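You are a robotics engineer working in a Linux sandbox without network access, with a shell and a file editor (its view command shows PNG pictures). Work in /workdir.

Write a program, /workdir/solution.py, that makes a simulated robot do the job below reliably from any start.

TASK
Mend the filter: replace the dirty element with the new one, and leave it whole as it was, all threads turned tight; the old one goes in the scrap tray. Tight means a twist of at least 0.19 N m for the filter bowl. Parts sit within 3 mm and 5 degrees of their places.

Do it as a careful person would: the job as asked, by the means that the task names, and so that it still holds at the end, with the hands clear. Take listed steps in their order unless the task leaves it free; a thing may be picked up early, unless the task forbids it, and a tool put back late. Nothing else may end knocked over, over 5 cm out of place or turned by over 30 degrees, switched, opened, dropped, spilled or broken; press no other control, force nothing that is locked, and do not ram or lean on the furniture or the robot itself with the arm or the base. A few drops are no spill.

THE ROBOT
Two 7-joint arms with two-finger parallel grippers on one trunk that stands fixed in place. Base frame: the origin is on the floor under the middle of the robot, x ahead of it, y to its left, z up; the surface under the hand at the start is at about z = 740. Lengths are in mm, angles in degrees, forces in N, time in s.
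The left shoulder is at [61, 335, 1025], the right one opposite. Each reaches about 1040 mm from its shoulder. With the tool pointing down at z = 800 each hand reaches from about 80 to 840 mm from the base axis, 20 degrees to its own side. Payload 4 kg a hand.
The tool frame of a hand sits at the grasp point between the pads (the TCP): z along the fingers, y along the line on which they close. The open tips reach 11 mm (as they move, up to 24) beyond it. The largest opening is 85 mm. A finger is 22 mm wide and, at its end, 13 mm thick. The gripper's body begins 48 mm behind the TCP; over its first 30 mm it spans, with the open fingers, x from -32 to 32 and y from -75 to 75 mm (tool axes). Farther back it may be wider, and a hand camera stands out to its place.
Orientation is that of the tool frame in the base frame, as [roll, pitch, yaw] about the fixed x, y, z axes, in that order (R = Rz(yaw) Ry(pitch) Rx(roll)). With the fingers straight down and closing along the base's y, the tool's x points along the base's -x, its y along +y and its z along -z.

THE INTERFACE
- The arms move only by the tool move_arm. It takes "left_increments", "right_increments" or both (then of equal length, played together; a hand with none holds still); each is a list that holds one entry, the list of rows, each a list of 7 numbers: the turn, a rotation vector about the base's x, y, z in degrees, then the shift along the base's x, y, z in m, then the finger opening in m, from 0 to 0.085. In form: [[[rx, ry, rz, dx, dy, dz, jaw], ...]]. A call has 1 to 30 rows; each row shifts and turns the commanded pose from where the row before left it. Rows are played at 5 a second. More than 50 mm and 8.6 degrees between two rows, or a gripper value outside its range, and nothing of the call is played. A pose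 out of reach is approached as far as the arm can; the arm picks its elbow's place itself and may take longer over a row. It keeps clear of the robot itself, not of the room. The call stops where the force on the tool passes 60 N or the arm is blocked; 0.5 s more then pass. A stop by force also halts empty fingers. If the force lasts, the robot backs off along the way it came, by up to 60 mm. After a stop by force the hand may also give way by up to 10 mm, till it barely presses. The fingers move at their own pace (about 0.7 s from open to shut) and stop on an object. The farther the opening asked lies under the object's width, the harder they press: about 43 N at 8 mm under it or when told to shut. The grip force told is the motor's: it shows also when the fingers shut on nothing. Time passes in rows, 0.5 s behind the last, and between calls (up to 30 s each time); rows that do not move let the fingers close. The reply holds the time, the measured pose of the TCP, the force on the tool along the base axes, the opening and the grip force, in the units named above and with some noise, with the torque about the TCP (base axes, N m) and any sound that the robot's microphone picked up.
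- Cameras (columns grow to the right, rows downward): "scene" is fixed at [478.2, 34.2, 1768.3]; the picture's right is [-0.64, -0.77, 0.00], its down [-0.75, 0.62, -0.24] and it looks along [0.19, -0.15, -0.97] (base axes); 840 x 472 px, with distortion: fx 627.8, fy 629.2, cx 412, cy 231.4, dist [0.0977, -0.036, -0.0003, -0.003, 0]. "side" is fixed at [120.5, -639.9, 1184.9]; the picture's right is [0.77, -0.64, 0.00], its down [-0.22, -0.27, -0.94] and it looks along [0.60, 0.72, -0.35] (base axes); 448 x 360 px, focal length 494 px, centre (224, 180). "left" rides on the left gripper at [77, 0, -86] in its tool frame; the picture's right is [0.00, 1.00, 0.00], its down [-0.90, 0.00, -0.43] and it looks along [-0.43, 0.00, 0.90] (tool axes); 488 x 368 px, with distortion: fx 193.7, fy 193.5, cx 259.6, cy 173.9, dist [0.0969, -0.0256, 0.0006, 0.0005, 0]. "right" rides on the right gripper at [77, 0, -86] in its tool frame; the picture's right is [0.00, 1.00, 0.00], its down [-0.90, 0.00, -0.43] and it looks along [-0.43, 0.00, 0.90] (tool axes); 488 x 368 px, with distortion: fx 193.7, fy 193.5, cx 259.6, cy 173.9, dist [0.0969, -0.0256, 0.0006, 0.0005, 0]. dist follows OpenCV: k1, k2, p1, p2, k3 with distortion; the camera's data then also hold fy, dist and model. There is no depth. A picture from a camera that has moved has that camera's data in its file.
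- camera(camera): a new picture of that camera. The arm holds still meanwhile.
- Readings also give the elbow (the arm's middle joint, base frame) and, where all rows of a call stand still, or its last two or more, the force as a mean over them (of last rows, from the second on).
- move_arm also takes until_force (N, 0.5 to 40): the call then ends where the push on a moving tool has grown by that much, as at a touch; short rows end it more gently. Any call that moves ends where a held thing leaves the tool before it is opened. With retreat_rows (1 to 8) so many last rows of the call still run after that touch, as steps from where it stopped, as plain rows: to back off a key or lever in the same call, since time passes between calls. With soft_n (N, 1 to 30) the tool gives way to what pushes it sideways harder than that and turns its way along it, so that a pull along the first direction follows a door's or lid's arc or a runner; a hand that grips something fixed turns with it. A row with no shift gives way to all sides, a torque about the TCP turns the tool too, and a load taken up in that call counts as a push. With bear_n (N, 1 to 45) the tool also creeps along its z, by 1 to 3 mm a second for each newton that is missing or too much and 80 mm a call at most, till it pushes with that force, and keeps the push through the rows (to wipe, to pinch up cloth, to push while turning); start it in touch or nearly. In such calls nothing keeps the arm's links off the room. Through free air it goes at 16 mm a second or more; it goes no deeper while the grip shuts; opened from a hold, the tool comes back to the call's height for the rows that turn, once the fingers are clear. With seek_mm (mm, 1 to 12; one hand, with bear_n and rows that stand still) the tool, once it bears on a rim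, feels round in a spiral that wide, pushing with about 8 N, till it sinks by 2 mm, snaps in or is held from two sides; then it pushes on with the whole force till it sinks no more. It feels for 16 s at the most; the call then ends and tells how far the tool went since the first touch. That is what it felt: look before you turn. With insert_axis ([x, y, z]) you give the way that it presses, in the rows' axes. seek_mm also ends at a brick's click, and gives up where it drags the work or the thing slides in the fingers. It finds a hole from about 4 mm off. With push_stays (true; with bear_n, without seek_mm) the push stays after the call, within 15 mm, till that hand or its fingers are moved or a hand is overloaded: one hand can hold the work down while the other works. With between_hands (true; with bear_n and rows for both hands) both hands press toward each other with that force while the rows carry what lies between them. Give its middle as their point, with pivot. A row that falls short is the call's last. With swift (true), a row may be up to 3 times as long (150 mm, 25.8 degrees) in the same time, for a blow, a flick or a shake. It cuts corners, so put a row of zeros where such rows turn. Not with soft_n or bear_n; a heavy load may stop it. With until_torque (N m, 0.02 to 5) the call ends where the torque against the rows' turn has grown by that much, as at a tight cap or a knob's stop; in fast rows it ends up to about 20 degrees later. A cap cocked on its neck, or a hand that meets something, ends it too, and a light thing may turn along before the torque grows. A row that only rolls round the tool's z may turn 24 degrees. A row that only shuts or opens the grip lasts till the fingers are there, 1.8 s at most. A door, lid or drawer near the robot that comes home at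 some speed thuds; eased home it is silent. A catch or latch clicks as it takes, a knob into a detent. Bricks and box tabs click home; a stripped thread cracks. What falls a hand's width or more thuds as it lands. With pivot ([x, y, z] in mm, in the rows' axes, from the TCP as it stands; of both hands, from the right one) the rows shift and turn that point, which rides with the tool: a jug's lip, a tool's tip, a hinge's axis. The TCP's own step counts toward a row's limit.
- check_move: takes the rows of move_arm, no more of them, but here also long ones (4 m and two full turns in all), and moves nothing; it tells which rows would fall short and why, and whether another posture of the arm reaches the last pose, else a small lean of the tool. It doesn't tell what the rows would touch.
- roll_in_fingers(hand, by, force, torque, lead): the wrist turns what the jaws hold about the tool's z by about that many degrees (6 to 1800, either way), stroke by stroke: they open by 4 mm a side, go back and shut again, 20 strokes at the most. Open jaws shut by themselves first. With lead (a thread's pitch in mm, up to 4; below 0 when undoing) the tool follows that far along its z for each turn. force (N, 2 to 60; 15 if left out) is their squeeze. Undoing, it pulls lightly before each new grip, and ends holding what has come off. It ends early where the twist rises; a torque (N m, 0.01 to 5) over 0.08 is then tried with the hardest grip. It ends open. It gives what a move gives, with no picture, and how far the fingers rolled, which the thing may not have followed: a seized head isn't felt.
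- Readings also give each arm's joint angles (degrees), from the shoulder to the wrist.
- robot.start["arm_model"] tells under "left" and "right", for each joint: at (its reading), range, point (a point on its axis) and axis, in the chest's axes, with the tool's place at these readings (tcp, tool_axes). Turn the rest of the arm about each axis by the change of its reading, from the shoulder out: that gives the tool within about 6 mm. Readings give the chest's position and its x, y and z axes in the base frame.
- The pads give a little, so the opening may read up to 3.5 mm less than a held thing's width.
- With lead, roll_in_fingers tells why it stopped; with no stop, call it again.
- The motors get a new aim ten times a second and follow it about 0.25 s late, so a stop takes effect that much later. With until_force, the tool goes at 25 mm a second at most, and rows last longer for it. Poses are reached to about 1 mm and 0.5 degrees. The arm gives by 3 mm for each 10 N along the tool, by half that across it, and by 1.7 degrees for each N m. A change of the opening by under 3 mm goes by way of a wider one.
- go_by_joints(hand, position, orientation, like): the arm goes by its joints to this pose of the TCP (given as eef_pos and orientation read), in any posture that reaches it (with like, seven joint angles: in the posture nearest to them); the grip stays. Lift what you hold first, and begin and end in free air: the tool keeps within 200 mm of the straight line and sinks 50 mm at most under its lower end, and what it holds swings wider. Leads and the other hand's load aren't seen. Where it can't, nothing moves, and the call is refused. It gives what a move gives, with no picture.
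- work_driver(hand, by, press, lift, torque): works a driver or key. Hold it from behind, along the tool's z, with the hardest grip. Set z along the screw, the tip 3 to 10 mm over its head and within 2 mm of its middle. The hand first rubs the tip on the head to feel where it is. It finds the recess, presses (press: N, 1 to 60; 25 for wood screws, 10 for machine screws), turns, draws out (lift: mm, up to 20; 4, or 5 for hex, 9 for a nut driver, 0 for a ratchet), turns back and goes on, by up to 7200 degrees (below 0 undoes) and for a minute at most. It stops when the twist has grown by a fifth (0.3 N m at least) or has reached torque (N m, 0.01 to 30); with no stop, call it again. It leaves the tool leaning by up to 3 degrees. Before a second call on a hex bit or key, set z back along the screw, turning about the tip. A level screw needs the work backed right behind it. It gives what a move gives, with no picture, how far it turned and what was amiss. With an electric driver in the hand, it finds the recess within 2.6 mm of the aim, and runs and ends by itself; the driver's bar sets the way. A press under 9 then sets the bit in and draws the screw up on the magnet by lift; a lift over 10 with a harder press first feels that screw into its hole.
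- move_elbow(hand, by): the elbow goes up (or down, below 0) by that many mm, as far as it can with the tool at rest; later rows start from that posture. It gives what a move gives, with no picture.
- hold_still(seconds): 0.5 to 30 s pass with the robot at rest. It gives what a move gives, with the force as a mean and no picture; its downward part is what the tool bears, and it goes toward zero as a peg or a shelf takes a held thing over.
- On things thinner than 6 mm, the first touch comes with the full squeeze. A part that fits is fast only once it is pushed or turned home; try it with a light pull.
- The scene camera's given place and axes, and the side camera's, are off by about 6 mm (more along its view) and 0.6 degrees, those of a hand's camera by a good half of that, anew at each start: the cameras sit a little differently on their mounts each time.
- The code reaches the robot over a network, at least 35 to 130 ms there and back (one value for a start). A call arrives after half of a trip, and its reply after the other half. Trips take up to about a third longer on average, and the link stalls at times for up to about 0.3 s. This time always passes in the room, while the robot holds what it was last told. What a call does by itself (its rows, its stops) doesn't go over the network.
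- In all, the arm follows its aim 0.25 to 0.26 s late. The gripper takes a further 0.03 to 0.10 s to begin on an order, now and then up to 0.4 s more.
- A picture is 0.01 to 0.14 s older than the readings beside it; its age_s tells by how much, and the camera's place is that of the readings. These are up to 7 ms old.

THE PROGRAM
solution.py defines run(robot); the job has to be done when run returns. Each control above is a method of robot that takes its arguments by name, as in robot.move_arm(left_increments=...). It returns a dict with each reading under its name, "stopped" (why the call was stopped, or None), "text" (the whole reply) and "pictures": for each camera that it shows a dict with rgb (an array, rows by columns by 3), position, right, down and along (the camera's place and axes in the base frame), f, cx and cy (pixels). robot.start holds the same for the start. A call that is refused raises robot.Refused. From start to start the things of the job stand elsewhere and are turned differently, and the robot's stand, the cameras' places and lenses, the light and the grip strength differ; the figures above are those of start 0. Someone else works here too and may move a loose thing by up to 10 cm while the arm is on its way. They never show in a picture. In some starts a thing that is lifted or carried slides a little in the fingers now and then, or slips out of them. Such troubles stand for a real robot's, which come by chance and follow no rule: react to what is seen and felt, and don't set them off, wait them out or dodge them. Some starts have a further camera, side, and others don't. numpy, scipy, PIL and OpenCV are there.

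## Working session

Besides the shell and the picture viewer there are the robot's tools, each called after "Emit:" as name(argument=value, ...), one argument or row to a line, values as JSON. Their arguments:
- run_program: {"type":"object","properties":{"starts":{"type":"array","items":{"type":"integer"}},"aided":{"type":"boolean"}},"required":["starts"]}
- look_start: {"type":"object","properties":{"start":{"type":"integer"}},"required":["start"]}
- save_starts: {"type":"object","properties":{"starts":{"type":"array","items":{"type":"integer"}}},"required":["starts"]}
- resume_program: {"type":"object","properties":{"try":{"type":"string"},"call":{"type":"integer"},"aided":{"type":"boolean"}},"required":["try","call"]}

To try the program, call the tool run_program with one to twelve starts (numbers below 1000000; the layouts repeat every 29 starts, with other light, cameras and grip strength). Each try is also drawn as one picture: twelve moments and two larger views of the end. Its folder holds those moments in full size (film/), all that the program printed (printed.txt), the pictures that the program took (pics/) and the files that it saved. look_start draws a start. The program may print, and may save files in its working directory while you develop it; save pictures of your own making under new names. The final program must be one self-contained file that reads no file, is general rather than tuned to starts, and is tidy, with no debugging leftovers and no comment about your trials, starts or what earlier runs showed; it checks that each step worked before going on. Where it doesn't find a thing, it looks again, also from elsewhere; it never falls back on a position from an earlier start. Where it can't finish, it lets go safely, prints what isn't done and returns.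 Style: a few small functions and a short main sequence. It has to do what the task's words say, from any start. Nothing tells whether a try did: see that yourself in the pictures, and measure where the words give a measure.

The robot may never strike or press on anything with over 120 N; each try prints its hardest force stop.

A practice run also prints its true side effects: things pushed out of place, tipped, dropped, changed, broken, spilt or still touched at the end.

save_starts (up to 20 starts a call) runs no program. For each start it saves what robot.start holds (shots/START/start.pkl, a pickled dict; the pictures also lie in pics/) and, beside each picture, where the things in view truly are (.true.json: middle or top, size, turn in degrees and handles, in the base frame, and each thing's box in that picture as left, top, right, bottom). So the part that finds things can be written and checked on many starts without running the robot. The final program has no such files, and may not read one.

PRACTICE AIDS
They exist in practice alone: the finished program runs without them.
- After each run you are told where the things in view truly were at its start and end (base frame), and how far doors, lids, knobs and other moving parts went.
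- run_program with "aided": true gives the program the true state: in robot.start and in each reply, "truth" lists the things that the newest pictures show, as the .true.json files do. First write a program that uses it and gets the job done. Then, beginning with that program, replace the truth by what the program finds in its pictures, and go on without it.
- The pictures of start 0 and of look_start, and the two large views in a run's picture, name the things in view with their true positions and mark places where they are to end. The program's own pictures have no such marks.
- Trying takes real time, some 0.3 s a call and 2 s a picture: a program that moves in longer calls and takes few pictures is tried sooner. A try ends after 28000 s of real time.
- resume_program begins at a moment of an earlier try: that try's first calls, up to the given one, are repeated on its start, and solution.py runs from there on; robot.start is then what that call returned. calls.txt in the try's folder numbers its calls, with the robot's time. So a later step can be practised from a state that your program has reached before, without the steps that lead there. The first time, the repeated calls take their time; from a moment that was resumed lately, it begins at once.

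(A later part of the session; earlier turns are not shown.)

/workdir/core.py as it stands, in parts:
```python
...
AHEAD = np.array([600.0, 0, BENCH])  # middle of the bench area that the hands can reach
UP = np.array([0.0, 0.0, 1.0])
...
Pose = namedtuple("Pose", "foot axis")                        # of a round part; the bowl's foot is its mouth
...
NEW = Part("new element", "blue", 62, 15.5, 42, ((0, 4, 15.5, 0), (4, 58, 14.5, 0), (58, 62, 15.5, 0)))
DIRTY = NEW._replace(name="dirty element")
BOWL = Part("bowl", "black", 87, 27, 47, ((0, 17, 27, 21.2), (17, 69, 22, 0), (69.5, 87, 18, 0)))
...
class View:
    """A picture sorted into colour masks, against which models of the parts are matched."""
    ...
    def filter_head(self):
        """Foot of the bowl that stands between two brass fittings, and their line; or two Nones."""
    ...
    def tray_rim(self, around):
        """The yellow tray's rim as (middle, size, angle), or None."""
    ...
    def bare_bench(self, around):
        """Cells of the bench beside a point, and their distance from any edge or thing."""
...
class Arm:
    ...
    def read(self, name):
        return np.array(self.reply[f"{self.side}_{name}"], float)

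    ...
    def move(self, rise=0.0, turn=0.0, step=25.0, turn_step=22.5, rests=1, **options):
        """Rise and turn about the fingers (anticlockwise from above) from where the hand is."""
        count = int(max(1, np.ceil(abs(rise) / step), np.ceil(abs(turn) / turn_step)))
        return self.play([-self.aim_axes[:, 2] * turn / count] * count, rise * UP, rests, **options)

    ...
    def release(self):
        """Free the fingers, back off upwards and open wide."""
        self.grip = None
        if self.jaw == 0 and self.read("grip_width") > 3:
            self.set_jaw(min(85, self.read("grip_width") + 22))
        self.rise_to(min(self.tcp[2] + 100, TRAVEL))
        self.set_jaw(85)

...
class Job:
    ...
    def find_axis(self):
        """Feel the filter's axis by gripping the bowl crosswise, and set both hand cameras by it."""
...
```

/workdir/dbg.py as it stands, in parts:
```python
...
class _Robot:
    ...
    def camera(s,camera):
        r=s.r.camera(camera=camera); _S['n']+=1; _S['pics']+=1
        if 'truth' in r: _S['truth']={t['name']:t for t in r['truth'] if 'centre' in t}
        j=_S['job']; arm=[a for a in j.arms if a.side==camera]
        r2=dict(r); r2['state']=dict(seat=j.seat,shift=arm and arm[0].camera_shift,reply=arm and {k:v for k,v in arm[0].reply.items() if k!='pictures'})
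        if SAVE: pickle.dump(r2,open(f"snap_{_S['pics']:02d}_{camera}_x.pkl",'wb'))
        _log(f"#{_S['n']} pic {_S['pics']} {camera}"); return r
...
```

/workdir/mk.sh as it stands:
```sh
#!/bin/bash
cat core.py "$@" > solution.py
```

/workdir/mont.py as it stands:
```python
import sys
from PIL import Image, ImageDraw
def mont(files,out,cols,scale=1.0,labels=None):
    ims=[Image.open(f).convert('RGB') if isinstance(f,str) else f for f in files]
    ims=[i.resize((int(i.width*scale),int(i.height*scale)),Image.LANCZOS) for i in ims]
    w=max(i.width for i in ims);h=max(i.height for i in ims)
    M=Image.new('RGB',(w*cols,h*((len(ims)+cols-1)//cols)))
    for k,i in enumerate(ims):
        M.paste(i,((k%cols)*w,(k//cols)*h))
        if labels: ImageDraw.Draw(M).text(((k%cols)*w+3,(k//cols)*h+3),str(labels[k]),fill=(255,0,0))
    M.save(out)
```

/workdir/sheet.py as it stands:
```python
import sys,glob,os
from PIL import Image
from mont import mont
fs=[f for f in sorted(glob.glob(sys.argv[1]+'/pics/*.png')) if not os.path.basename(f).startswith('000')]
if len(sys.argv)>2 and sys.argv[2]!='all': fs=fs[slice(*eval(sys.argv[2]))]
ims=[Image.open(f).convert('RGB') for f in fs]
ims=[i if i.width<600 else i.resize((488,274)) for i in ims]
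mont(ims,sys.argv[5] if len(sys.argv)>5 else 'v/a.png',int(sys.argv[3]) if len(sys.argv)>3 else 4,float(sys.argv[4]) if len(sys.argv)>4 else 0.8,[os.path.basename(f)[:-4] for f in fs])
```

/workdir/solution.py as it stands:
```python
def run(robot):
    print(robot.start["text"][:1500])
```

```bash
cd /workdir && sed -n '108,121p' runs/032_start244/calls.txt | tr '\n' ';'; echo;  sed -n '110,121p' runs/032_start240/calls.txt | tr '\n' ';'; echo; for f in 135_right 144_right 148_right; do head -c 120 runs/032_start244/pics/$f.json; echo; done; python3 - <<'EOF'
from PIL import Image
fs=['runs/032_start244/pics/135_right.png','runs/032_start244/pics/144_right.png','runs/032_start244/pics/148_right.png','runs/032_start240/pics/136_right.png','runs/032_start240/pics/143_right.png','runs/032_start240/pics/147_right.png']
from mont import mont
mont([Image.open(f).convert('RGB') for f in fs],'v/a.png',3,1.0,[f[9:] for f in fs])
EOF
```

```text
108 208.4 s camera;109 212.1 s move_arm;110 213.6 s move_arm;111 214.8 s move_arm;112 219.3 s move_arm;113 220.7 s move_arm;114 221.8 s move_arm;115 223.9 s move_arm;116 224.0 s camera;117 226.5 s move_arm;118 227.6 s move_arm;119 229.4 s move_arm;120 229.4 s camera;121 234.5 s move_arm;
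110 214.3 s camera;111 217.7 s move_arm;112 222.2 s move_arm;113 223.6 s move_arm;114 224.6 s move_arm;115 226.8 s move_arm;116 226.9 s camera;117 229.7 s move_arm;118 230.9 s move_arm;119 232.7 s move_arm;120 232.7 s camera;121 237.4 s move_arm;
{"position": [576.3, -82.6, 947.4], "right": [0.9737, 0.2276, -0.0044], "down": [0.2075, -0.8795, 0.4283], "along": [0.0
{"position": [572.1, -95.4, 952.4], "right": [0.9775, 0.2111, -0.0039], "down": [0.1923, -0.8827, 0.4287], "along": [0.0
{"position": [650.3, -0.0, 986.1], "right": [0.9921, 0.1257, -0.0064], "down": [0.1164, -0.8968, 0.427], "along": [0.047
```

View /workdir/v/a.png

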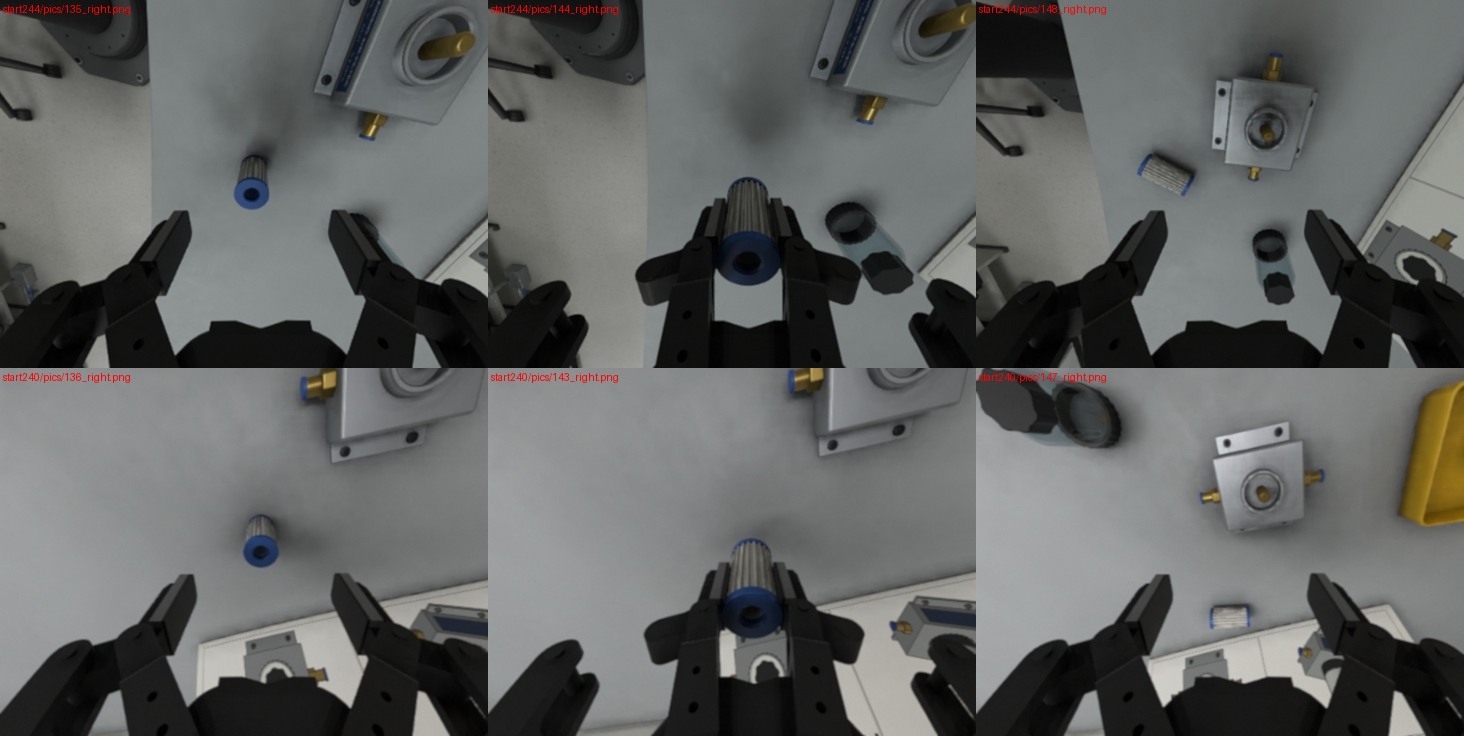

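Emit:
resume_program(
  try="032_start244",
  call=118,
)

```text
start 244: the program ran to its end; ended at 227 s after 0 calls; force stops 0; side effects: af new is still touched; picture: runs/035_start244/film.png
truly, at the start (base frame, mm): new element middle [589.0, -170.0, 771.0], turned 90.0 degrees; filter bowl middle [685.0, -40.0, 824.0], turned -90.0 degrees; dirty element middle [685.0, -40.0, 811.0], turned -90.0 degrees; scrap tray top [695.0, 200.0, 744.0], turned -90.0 degrees; scrap tray middle [695.0, 200.0, 757.0], turned -90.0 degrees
truly, at the end (base frame, mm): new element middle [685.0, -40.0, 887.0], turned 81.0 degrees; filter bowl middle [731.0, -229.0, 783.0], turned -46.0 degrees; dirty element middle [698.0, 215.0, 775.0], turned -87.0 degrees; scrap tray top [695.0, 200.0, 744.0], turned -90.0 degrees; scrap tray middle [695.0, 200.0, 757.0], turned -90.0 degrees; leaflet middle [974.0, -92.0, 873.0], turned -94.0 degrees
clock: 227.1
left_eef_pos: [416.2, 299.5, 1007.7]
left_orientation: [179.5, 0.1, -90.4]
left_contact_force: [-0.8, -0.7, -0.8]
left_moment: [-0.01, -0.02, 0.0]
left_grip_width: 85.4
left_grasp_force: 0.0
left_joint angles: [-14.3, 11.0, -22.7, 102.6, 4.6, 67.8, 80.6]
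left_elbow: [133.9, 355.8, 1436.6]
right_eef_pos: [685.4, -40.7, 898.7]
right_orientation: [-179.6, 0.1, 95.4]
right_contact_force: [0.1, 0.3, 0.8]
right_moment: [0.05, 0.03, -0.02]
right_grip_width: 30.2
right_grasp_force: 36.3
right_joint angles: [18.9, 65.9, -30.9, 26.4, 27.8, 91.4, 63.3]
right_elbow: [423.1, -211.4, 1199.9]
right joints allow a turn about the tool's z of: [250.0, -110.0]
chest position: [-0.0, -0.1, 1024.8]
chest axes: [[1.0, 0.0, 0.0], [0.0, 1.0, 0.0], [0.0, 0.0, 1.0]]
```

```bash
cd /workdir && ./mk.sh && cmp core.py solution.py && cmp final_v9.py solution.py && cmp runs/032_start247/solution.py solution.py && echo restored
```

```text
restored
```

Emit:
run_program(
  starts=[248,249,250,251,252,253,254,255,256,257,258,259],
)

```text
start 248: the program ran to its end; ended at 425 s after 205 calls; force stops 0; side effects: none; picture: runs/036_start248/film.png
truly, at the start (base frame, mm): new element middle [733.0, -169.0, 771.0], turned -83.0 degrees; filter bowl middle [685.0, 10.0, 824.0], turned -90.0 degrees; dirty element middle [685.0, 10.0, 811.0], turned -90.0 degrees; scrap tray top [695.0, 250.0, 744.0], turned -90.0 degrees; scrap tray middle [695.0, 250.0, 757.0], turned -90.0 degrees
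truly, at the end (base frame, mm): new element middle [685.0, 10.0, 811.0], turned -82.0 degrees; filter bowl middle [685.0, 10.0, 824.0], turned -52.0 degrees; dirty element middle [694.0, 261.0, 775.0], turned -84.0 degrees; scrap tray top [695.0, 250.0, 744.0], turned -90.0 degrees; blue vee block middle [565.0, -610.0, 755.0], turned -84.0 degrees; blue vee block middle [565.0, -710.0, 755.0], turned -99.0 degrees; blue vee block middle [640.0, -610.0, 755.0], turned -94.0 degrees; scrap tray middle [695.0, 250.0, 757.0], turned -90.0 degrees; blue vee block middle [640.0, -710.0, 755.0], turned -78.0 degrees

start 249: the program ran to its end; ended at 394 s after 205 calls; force stops 0; side effects: none; picture: runs/036_start249/film.png
truly, at the start (base frame, mm): new element middle [419.0, 43.0, 771.0], turned 29.0 degrees; filter bowl middle [535.0, -40.0, 824.0], turned -90.0 degrees; dirty element middle [535.0, -40.0, 811.0], turned -90.0 degrees; scrap tray top [545.0, 200.0, 744.0], turned -90.0 degrees; scrap tray middle [545.0, 200.0, 757.0], turned -90.0 degrees; leaflet middle [871.0, 53.0, 873.0], turned -83.0 degrees
truly, at the end (base frame, mm): new element middle [535.0, -40.0, 811.0], turned 30.0 degrees; filter bowl middle [535.0, -40.0, 824.0], turned -43.0 degrees; dirty element middle [533.0, 185.0, 775.0], turned -84.0 degrees; scrap tray top [545.0, 200.0, 744.0], turned -90.0 degrees; scrap tray middle [545.0, 200.0, 757.0], turned -90.0 degrees; blue vee block middle [415.0, -660.0, 755.0], turned -84.0 degrees; blue vee block middle [490.0, -660.0, 755.0], turned -94.0 degrees; blue vee block middle [415.0, -760.0, 755.0], turned -99.0 degrees; blue vee block middle [490.0, -760.0, 755.0], turned -78.0 degrees

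start 250: the program ran to its end; ended at 401 s after 218 calls; force stops 0; side effects: none; picture: runs/036_start250/film.png
truly, at the start (base frame, mm): new element middle [548.0, -293.0, 771.0], turned 88.0 degrees; filter bowl middle [635.0, 10.0, 824.0], turned -90.0 degrees; dirty element middle [635.0, 10.0, 811.0], turned -90.0 degrees; scrap tray top [645.0, 250.0, 744.0], turned -90.0 degrees; scrap tray middle [645.0, 250.0, 757.0], turned -90.0 degrees
truly, at the end (base frame, mm): new element middle [635.0, 10.0, 811.0], turned 83.0 degrees; filter bowl middle [635.0, 10.0, 824.0], turned -65.0 degrees; dirty element middle [653.0, 248.0, 775.0], turned -84.0 degrees; scrap tray top [645.0, 250.0, 744.0], turned -90.0 degrees; blue vee block middle [515.0, -610.0, 755.0], turned -84.0 degrees; blue vee block middle [590.0, -610.0, 755.0], turned -94.0 degrees; scrap tray middle [645.0, 250.0, 757.0], turned -90.0 degrees; blue vee block middle [515.0, -710.0, 755.0], turned -99.0 degrees; blue vee block middle [590.0, -710.0, 755.0], turned -78.0 degrees

start 251: the program ran to its end; ended at 370 s after 199 calls; force stops 0; side effects: none; picture: runs/036_start251/film.png
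truly, at the start (base frame, mm): new element middle [442.0, 9.0, 771.0], turned 28.0 degrees; filter bowl middle [535.0, -40.0, 824.0], turned -90.0 degrees; dirty element middle [535.0, -40.0, 811.0], turned -90.0 degrees; scrap tray top [545.0, 200.0, 744.0], turned -90.0 degrees; scrap tray middle [545.0, 200.0, 757.0], turned -90.0 degrees
truly, at the end (base frame, mm): new element middle [535.0, -40.0, 811.0], turned 31.0 degrees; filter bowl middle [535.0, -40.0, 824.0], turned -45.0 degrees; dirty element middle [550.0, 195.0, 775.0], turned -97.0 degrees; scrap tray top [545.0, 200.0, 744.0], turned -90.0 degrees; scrap tray middle [545.0, 200.0, 757.0], turned -90.0 degrees; blue vee block middle [415.0, -660.0, 755.0], turned -84.0 degrees; blue vee block middle [490.0, -660.0, 755.0], turned -94.0 degrees; blue vee block middle [415.0, -760.0, 755.0], turned -99.0 degrees; blue vee block middle [490.0, -760.0, 755.0], turned -78.0 degrees

start 252: the program ran to its end; ended at 358 s after 186 calls; force stops 0; side effects: none; picture: runs/036_start252/film.png
truly, at the start (base frame, mm): new element middle [516.0, -224.0, 771.0], turned -24.0 degrees; filter bowl middle [635.0, -40.0, 824.0], turned -90.0 degrees; dirty element middle [635.0, -40.0, 811.0], turned -90.0 degrees; scrap tray top [645.0, 200.0, 744.0], turned -90.0 degrees; scrap tray middle [645.0, 200.0, 757.0], turned -90.0 degrees
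truly, at the end (base frame, mm): new element middle [635.0, -40.0, 811.0], turned -25.0 degrees; filter bowl middle [635.0, -40.0, 824.0], turned -44.0 degrees; dirty element middle [650.0, 198.0, 775.0], turned -85.0 degrees; scrap tray top [645.0, 200.0, 744.0], turned -90.0 degrees; blue vee block middle [515.0, -660.0, 755.0], turned -84.0 degrees; scrap tray middle [645.0, 200.0, 757.0], turned -90.0 degrees; blue vee block middle [590.0, -660.0, 755.0], turned -94.0 degrees; blue vee block middle [515.0, -760.0, 755.0], turned -99.0 degrees; blue vee block middle [590.0, -760.0, 755.0], turned -78.0 degrees

start 253: the program ran to its end; ended at 364 s after 189 calls; force stops 0; side effects: none; picture: runs/036_start253/film.png
truly, at the start (base frame, mm): new element middle [532.0, -238.0, 771.0], turned -124.0 degrees; filter bowl middle [535.0, -40.0, 824.0], turned -90.0 degrees; dirty element middle [535.0, -40.0, 811.0], turned -90.0 degrees; scrap tray top [545.0, 200.0, 744.0], turned -90.0 degrees; scrap tray middle [545.0, 200.0, 757.0], turned -90.0 degrees; leaflet middle [758.0, -175.0, 873.0], turned -80.0 degrees
truly, at the end (base frame, mm): new element middle [535.0, -40.0, 811.0], turned -121.0 degrees; filter bowl middle [535.0, -40.0, 824.0], turned -47.0 degrees; dirty element middle [548.0, 197.0, 775.0], turned -97.0 degrees; scrap tray top [545.0, 200.0, 744.0], turned -90.0 degrees; blue vee block middle [415.0, -660.0, 755.0], turned -84.0 degrees; scrap tray middle [545.0, 200.0, 757.0], turned -90.0 degrees; blue vee block middle [490.0, -660.0, 755.0], turned -94.0 degrees; blue vee block middle [415.0, -760.0, 755.0], turned -99.0 degrees; blue vee block middle [490.0, -760.0, 755.0], turned -78.0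 degrees

start 254: the program ran to its end; ended at 412 s after 206 calls; force stops 0; side effects: none; picture: runs/036_start254/film.png
truly, at the start (base frame, mm): new element middle [671.0, -226.0, 771.0], turned -121.0 degrees; filter bowl middle [685.0, -40.0, 824.0], turned -90.0 degrees; dirty element middle [685.0, -40.0, 811.0], turned -90.0 degrees; scrap tray top [695.0, 200.0, 744.0], turned -90.0 degrees; scrap tray middle [695.0, 200.0, 757.0], turned -90.0 degrees; blue vee block middle [565.0, -660.0, 755.0], turned -84.0 degrees
truly, at the end (base frame, mm): new element middle [685.0, -40.0, 811.0], turned -122.0 degrees; filter bowl middle [685.0, -40.0, 824.0], turned -71.0 degrees; dirty element middle [697.0, 193.0, 775.0], turned -87.0 degrees; scrap tray top [695.0, 200.0, 744.0], turned -90.0 degrees; blue vee block middle [565.0, -660.0, 755.0], turned -84.0 degrees; blue vee block middle [640.0, -660.0, 755.0], turned -94.0 degrees; scrap tray middle [695.0, 200.0, 757.0], turned -90.0 degrees; blue vee block middle [565.0, -760.0, 755.0], turned -99.0 degrees; blue vee block middle [640.0, -760.0, 755.0], turned -78.0 degrees

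start 255: the program ran to its end; ended at 393 s after 206 calls; force stops 0; side effects: none; picture: runs/036_start255/film.png
truly, at the start (base frame, mm): new element middle [613.0, -170.0, 771.0], turned 51.0 degrees; filter bowl middle [585.0, -40.0, 824.0], turned -90.0 degrees; dirty element middle [585.0, -40.0, 811.0], turned -90.0 degrees; scrap tray top [595.0, 200.0, 744.0], turned -90.0 degrees; scrap tray middle [595.0, 200.0, 757.0], turned -90.0 degrees; leaflet middle [859.0, 43.0, 873.0], turned -78.0 degrees
truly, at the end (base frame, mm): new element middle [585.0, -40.0, 811.0], turned 49.0 degrees; filter bowl middle [585.0, -40.0, 824.0], turned -58.0 degrees; dirty element middle [588.0, 193.0, 775.0], turned -84.0 degrees; blue vee block middle [465.0, -660.0, 755.0], turned -84.0 degrees; scrap tray middle [595.0, 200.0, 757.0], turned -90.0 degrees; blue vee block middle [540.0, -660.0, 755.0], turned -94.0 degrees; blue vee block middle [465.0, -760.0, 755.0], turned -99.0 degrees; blue vee block middle [540.0, -760.0, 755.0], turned -78.0 degrees

start 256: the program ran to its end; ended at 367 s after 188 calls; force stops 0; side effects: none; picture: runs/036_start256/film.png
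truly, at the start (base frame, mm): new element middle [525.0, -100.0, 771.0], turned -85.0 degrees; filter bowl middle [485.0, 10.0, 824.0], turned -90.0 degrees; dirty element middle [485.0, 10.0, 811.0], turned -90.0 degrees; scrap tray top [495.0, 250.0, 744.0], turned -90.0 degrees; scrap tray middle [495.0, 250.0, 757.0], turned -90.0 degrees
truly, at the end (base frame, mm): new element middle [485.0, 10.0, 811.0], turned -78.0 degrees; filter bowl middle [485.0, 10.0, 824.0], turned -48.0 degrees; dirty element middle [488.0, 242.0, 775.0], turned -94.0 degrees; scrap tray middle [495.0, 250.0, 757.0], turned -90.0 degrees; blue vee block middle [365.0, -610.0, 755.0], turned -84.0 degrees; blue vee block middle [440.0, -610.0, 755.0], turned -94.0 degrees; blue vee block middle [365.0, -710.0, 755.0], turned -99.0 degrees; blue vee block middle [440.0, -710.0, 755.0], turned -78.0 degrees

start 257: the program ran to its end; ended at 400 s after 212 calls; force stops 0; side effects: none; picture: runs/036_start257/film.png
truly, at the start (base frame, mm): new element middle [482.0, 127.0, 771.0], turned 12.0 degrees; filter bowl middle [585.0, 60.0, 824.0], turned -90.0 degrees; dirty element middle [585.0, 60.0, 811.0], turned -90.0 degrees; scrap tray top [595.0, 300.0, 744.0], turned -90.0 degrees; scrap tray middle [595.0, 300.0, 757.0], turned -90.0 degrees; leaflet middle [808.0, 127.0, 873.0], turned -89.0 degrees
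truly, at the end (base frame, mm): new element middle [585.0, 60.0, 811.0], turned 11.0 degrees; filter bowl middle [585.0, 60.0, 824.0], turned -60.0 degrees; dirty element middle [591.0, 315.0, 775.0], turned -95.0 degrees; scrap tray top [595.0, 300.0, 744.0], turned -90.0 degrees; blue vee block middle [465.0, -560.0, 755.0], turned -84.0 degrees; blue vee block middle [540.0, -560.0, 755.0], turned -94.0 degrees; blue vee block middle [465.0, -660.0, 755.0], turned -99.0 degrees; scrap tray middle [595.0, 300.0, 757.0], turned -90.0 degrees; blue vee block middle [540.0, -660.0, 755.0], turned -78.0 degrees

start 258: the program ran to its end; ended at 396 s after 211 calls; force stops 0; side effects: none; picture: runs/036_start258/film.png
truly, at the start (base frame, mm): new element middle [478.0, -99.0, 771.0], turned -110.0 degrees; filter bowl middle [585.0, -40.0, 824.0], turned -90.0 degrees; dirty element middle [585.0, -40.0, 811.0], turned -90.0 degrees; scrap tray top [595.0, 200.0, 744.0], turned -90.0 degrees; scrap tray middle [595.0, 200.0, 757.0], turned -90.0 degrees
truly, at the end (base frame, mm): new element middle [585.0, -40.0, 811.0], turned -114.0 degrees; filter bowl middle [585.0, -40.0, 824.0], turned -45.0 degrees; dirty element middle [592.0, 195.0, 775.0], turned -84.0 degrees; scrap tray top [595.0, 200.0, 744.0], turned -90.0 degrees; blue vee block middle [465.0, -660.0, 755.0], turned -84.0 degrees; scrap tray middle [595.0, 200.0, 757.0], turned -90.0 degrees; blue vee block middle [540.0, -660.0, 755.0], turned -94.0 degrees; blue vee block middle [465.0, -760.0, 755.0], turned -99.0 degrees; blue vee block middle [540.0, -760.0, 755.0], turned -78.0 degrees

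start 259: the program ran to its end; ended at 426 s after 216 calls; force stops 0; side effects: none; picture: runs/036_start259/film.png
truly, at the start (base frame, mm): new element middle [526.0, -219.0, 771.0], turned 29.0 degrees; filter bowl middle [585.0, -40.0, 824.0], turned -90.0 degrees; dirty element middle [585.0, -40.0, 811.0], turned -90.0 degrees; scrap tray top [595.0, 200.0, 744.0], turned -90.0 degrees; scrap tray middle [595.0, 200.0, 757.0], turned -90.0 degrees
truly, at the end (base frame, mm): new element middle [585.0, -40.0, 811.0], turned 73.0 degrees; filter bowl middle [585.0, -40.0, 824.0], turned -51.0 degrees; dirty element middle [592.0, 189.0, 775.0], turned -79.0 degrees; scrap tray top [595.0, 200.0, 744.0], turned -90.0 degrees; blue vee block middle [465.0, -660.0, 755.0], turned -84.0 degrees; scrap tray middle [595.0, 200.0, 757.0], turned -90.0 degrees; blue vee block middle [540.0, -660.0, 755.0], turned -94.0 degrees; blue vee block middle [465.0, -760.0, 755.0], turned -99.0 degrees; blue vee block middle [540.0, -760.0, 755.0], turned -78.0 degrees
```

```bash
cd /workdir; for d in runs/036_*; do echo "$d $(ls $d/pics | grep png | grep -v ^000 | wc -l) printed:$(wc -c < $d/printed.txt) calls $(wc -l < $d/calls.txt)"; done
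```

```text
runs/036_start248 19 printed:0 calls 205
runs/036_start249 18 printed:0 calls 205
runs/036_start250 18 printed:0 calls 218
runs/036_start251 18 printed:0 calls 199
runs/036_start252 18 printed:0 calls 186
runs/036_start253 18 printed:0 calls 189
runs/036_start254 19 printed:0 calls 206
runs/036_start255 18 printed:0 calls 206
runs/036_start256 18 printed:0 calls 188
runs/036_start257 20 printed:0 calls 212
runs/036_start258 19 printed:0 calls 211
runs/036_start259 25 printed:0 calls 216
```

```bash
cd /workdir && python3 sheet.py runs/036_start259 "(2,60)" 8 0.41 v/a.png && python3 sheet.py runs/036_start257 "(2,40)" 9 0.36 v/b.png; for s in 248 254 258; do echo $s; ls runs/036_start$s/pics | grep png | grep -v ^000 | tr '\n' ' '; echo; done; for s in 236 238 239 245; do echo $s; ls runs/032_start$s/pics | grep png | grep -v ^000 | tr '\n' ' '; echo; done
```

```text
248
015_scene.png 018_right.png 028_left.png 092_left.png 096_left.png 103_left.png 116_left.png 123_left.png 128_left.png 134_left.png 143_right.png 150_right.png 152_right.png 154_right.png 160_right.png 165_right.png 172_right.png 175_right.png 181_right.png 
254
019_scene.png 027_left.png 035_right.png 102_right.png 107_right.png 113_right.png 122_left.png 130_left.png 134_left.png 140_left.png 149_right.png 156_right.png 158_right.png 160_right.png 166_right.png 169_right.png 176_right.png 179_right.png 184_right.png 
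258
015_scene.png 021_left.png 028_right.png 099_right.png 101_right.png 107_right.png 117_left.png 125_left.png 130_left.png 136_left.png 143_left.png 150_left.png 154_left.png 160_left.png 167_right.png 171_right.png 178_right.png 183_right.png 188_right.png 
236
015_scene.png 021_left.png 028_right.png 100_right.png 102_right.png 108_right.png 121_left.png 129_left.png 135_left.png 141_left.png 149_right.png 157_right.png 162_right.png 168_right.png 171_right.png 176_right.png 183_right.png 186_right.png 192_right.png 
238
015_scene.png 018_right.png 027_left.png 098_left.png 102_left.png 110_left.png 121_left.png 129_left.png 136_left.png 142_left.png 147_left.png 152_left.png 159_left.png 162_left.png 168_left.png 171_left.png 178_left.png 180_left.png 186_left.png 
239
017_scene.png 025_left.png 031_right.png 094_right.png 097_right.png 103_right.png 114_left.png 122_left.png 124_left.png 130_left.png 136_left.png 142_left.png 147_left.png 154_left.png 156_left.png 162_left.png 169_right.png 176_right.png 179_right.png 185_right.png 
245
014_scene.png 020_left.png 026_right.png 097_right.png 100_right.png 106_right.png 116_left.png 123_left.png 127_left.png 133_left.png 140_left.png 148_left.png 150_left.png 156_left.png 162_right.png 166_right.png 174_right.png 177_right.png 182_right.png 
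```

View /workdir/v/a.png

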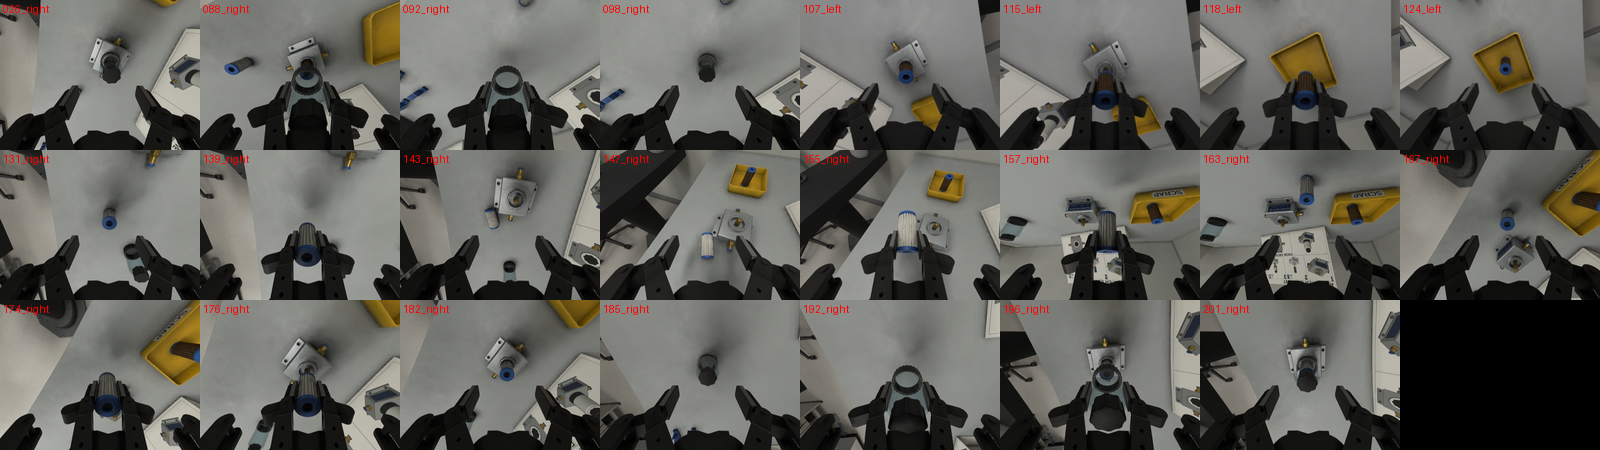

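View /workdir/v/b.png

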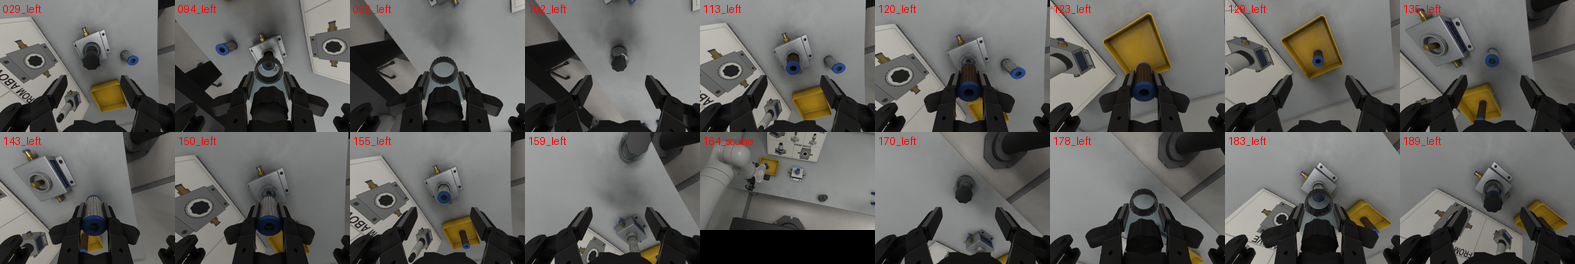

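View /workdir/runs/036_start259/film.png

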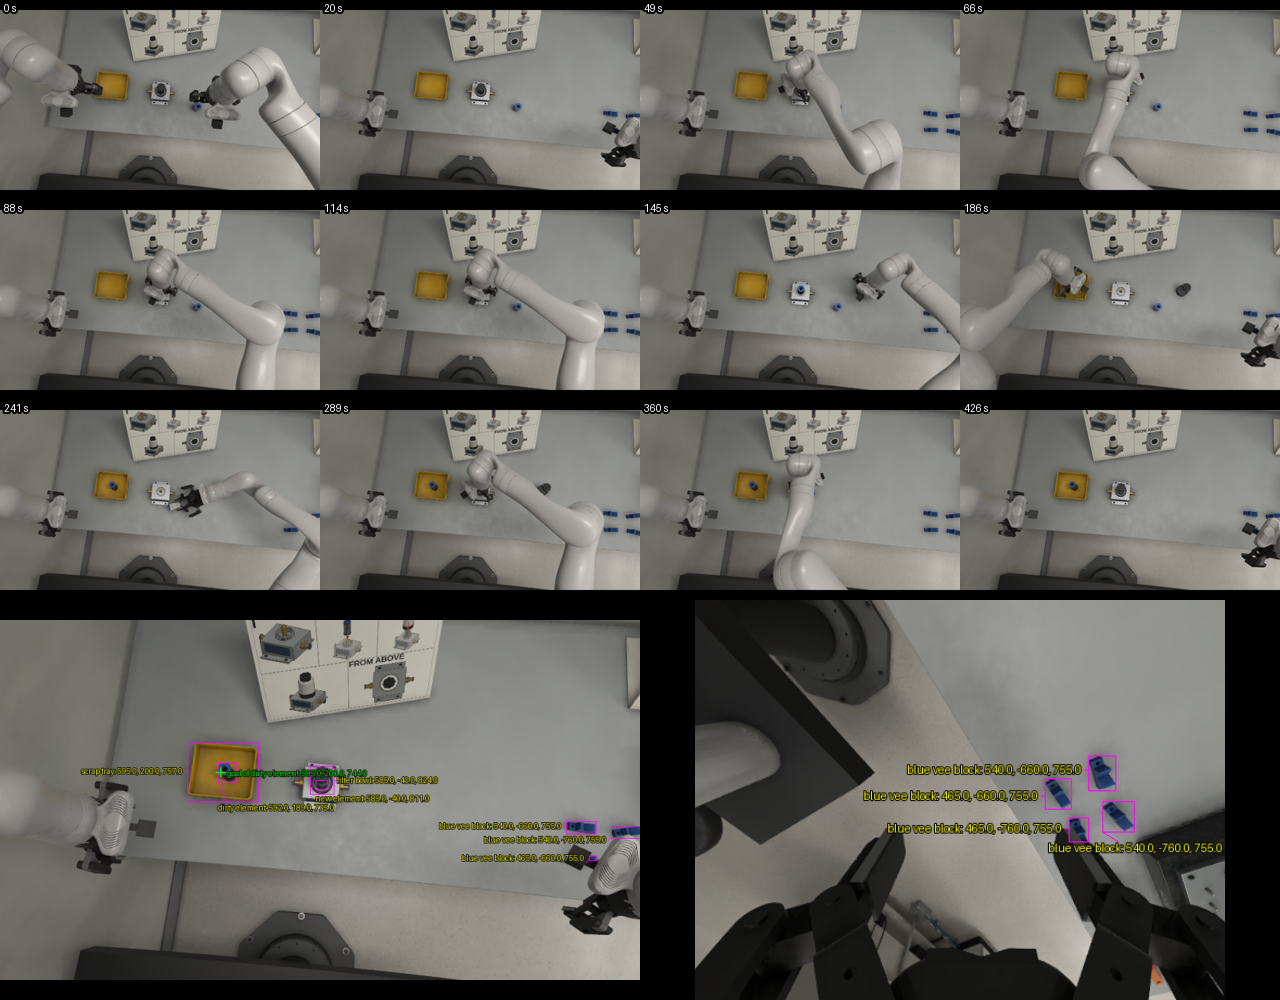

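```bash
cd /workdir && python3 sheet.py runs/032_start239 "(2,40)" 9 0.36 v/b.png
cat > probe_tight.py <<'EOF'


def run(robot):
    job = Job(robot)
    for arm in job.arms:
        arm.parked = True
    view = View(robot.camera(camera="scene")["pictures"]["scene"], AHEAD)
    job.seat, job.pipe = view.filter_head()
    job.tray = view.tray_rim(job.seat)
    job.bench = view.bare_bench(job.seat)
    job.poses[BOWL] = job.poses[DIRTY] = Pose(job.seat, UP)
    job.poses[NEW] = None
    job.find_axis()
    arm = job.turner
    arm.move(rests=3)
    out = [arm.read("moment")[2]]
    for _ in range(12):
        arm.move(turn=1.0, rests=2)
        out.append(arm.read("moment")[2])
    print("undoing torque", [round(float(-v), 2) for v in out])
    arm.release()
EOF
./mk.sh probe_tight.py
```

```text
(no output)
```

View /workdir/v/b.png

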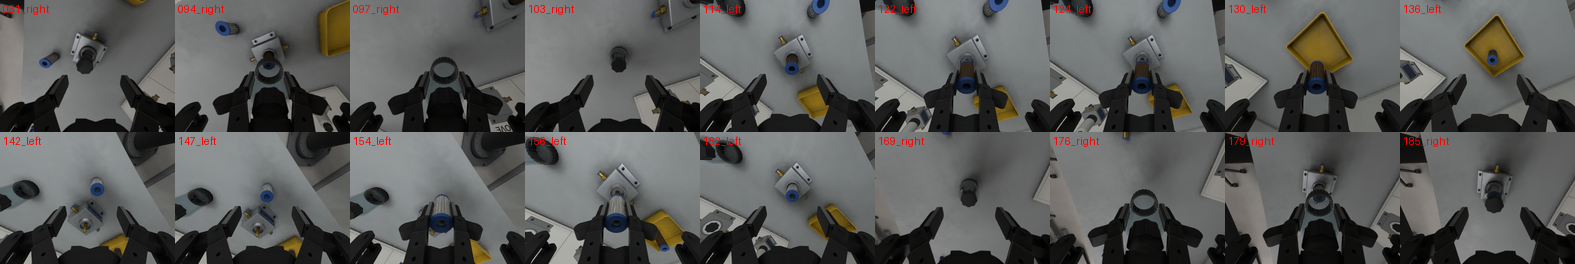

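Emit:
resume_program(
  try="036_start259",
  call=216,
)

```text
start 259: the program ran to its end; ended at 479 s after 38 calls; force stops 0; side effects: none; picture: runs/037_start259/film.png
truly, at the start (base frame, mm): new element middle [526.0, -219.0, 771.0], turned 29.0 degrees; filter bowl middle [585.0, -40.0, 824.0], turned -90.0 degrees; dirty element middle [585.0, -40.0, 811.0], turned -90.0 degrees; scrap tray top [595.0, 200.0, 744.0], turned -90.0 degrees; scrap tray middle [595.0, 200.0, 757.0], turned -90.0 degrees
truly, at the end (base frame, mm): new element middle [684.0, -188.0, 756.0], turned 3.0 degrees; filter bowl middle [585.0, -40.0, 824.0], turned -40.0 degrees; dirty element middle [592.0, 189.0, 775.0], turned -74.0 degrees; scrap tray top [595.0, 200.0, 744.0], turned -90.0 degrees; scrap tray middle [595.0, 200.0, 757.0], turned -90.0 degrees; leaflet middle [881.0, -69.0, 873.0], turned -76.0 degrees
undoing torque [0.01, 0.36, 0.35, 0.35, 0.34, 0.36, 0.36, 0.3, 0.32, 0.31, 0.31, 0.26, 0.24]
```

Emit:
resume_program(
  try="036_start254",
  call=206,
)

```text
start 254: the program ran to its end; ended at 486 s after 50 calls; force stops 0; side effects: none; picture: runs/038_start254/film.png
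truly, at the start (base frame, mm): new element middle [671.0, -226.0, 771.0], turned -121.0 degrees; filter bowl middle [685.0, -40.0, 824.0], turned -90.0 degrees; dirty element middle [685.0, -40.0, 811.0], turned -90.0 degrees; scrap tray top [695.0, 200.0, 744.0], turned -90.0 degrees; scrap tray middle [695.0, 200.0, 757.0], turned -90.0 degrees; blue vee block middle [565.0, -660.0, 755.0], turned -84.0 degrees
truly, at the end (base frame, mm): new element middle [685.0, -40.0, 811.0], turned -122.0 degrees; filter bowl middle [685.0, -40.0, 824.0], turned -45.0 degrees; dirty element middle [698.0, 193.0, 775.0], turned -88.0 degrees; scrap tray top [695.0, 200.0, 744.0], turned -90.0 degrees; leaflet middle [930.0, -51.0, 873.0], turned -106.0 degrees; scrap tray middle [695.0, 200.0, 757.0], turned -90.0 degrees
undoing torque [0.02, 0.33, 0.37, 0.34, 0.35, 0.37, 0.31, 0.33, 0.32, 0.3, 0.36, 0.3, 0.26]
```

Emit:
resume_program(
  try="032_start246",
  call=198,
)

```text
start 246: the program ran to its end; ended at 433 s after 40 calls; force stops 0; side effects: none; picture: runs/039_start246/film.png
truly, at the start (base frame, mm): new element middle [654.0, 87.0, 771.0], turned -14.0 degrees; filter bowl middle [685.0, 10.0, 824.0], turned -90.0 degrees; dirty element middle [685.0, 10.0, 811.0], turned -90.0 degrees; scrap tray top [695.0, 250.0, 744.0], turned -90.0 degrees; scrap tray middle [695.0, 250.0, 757.0], turned -90.0 degrees
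truly, at the end (base frame, mm): new element middle [685.0, 10.0, 811.0], turned -64.0 degrees; filter bowl middle [685.0, 10.0, 824.0], turned -21.0 degrees; dirty element middle [687.0, 257.0, 775.0], turned -85.0 degrees; scrap tray top [695.0, 250.0, 744.0], turned -90.0 degrees; leaflet middle [933.0, -14.0, 873.0], turned -92.0 degrees; scrap tray middle [695.0, 250.0, 757.0], turned -90.0 degrees; blue vee block middle [565.0, -610.0, 755.0], turned -84.0 degrees; blue vee block middle [640.0, -610.0, 755.0], turned -94.0 degrees; blue vee block middle [565.0, -710.0, 755.0], turned -99.0 degrees; blue vee block middle [640.0, -710.0, 755.0], turned -78.0 degrees
undoing torque [0.02, 0.33, 0.33, 0.34, 0.35, 0.35, 0.35, 0.32, 0.31, 0.32, 0.28, 0.29, 0.28]
```

```bash
cd /workdir && ./mk.sh && cmp solution.py runs/036_start259/solution.py && cmp solution.py runs/031_start224/solution.py && echo "identical to the tried version"; python3 -c "import ast;ast.parse(open('solution.py').read());print('parses')"; grep -nE "open\(|pickle|truth|print\(" solution.py
```

```text
identical to the tried version
parses
651:    def in_the_open(self, part, arm, view=None):
695:        across = heading(arm.yaw_for(self.in_the_open(part, arm), 90))
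866:                and apart(middle(part, pose), self.in_the_open(part, by_ends.arm)) > 40):
1042:        print(f"Not done: {', '.join(step.__name__.replace('_', ' ') for step in steps)} ({trouble})")
```

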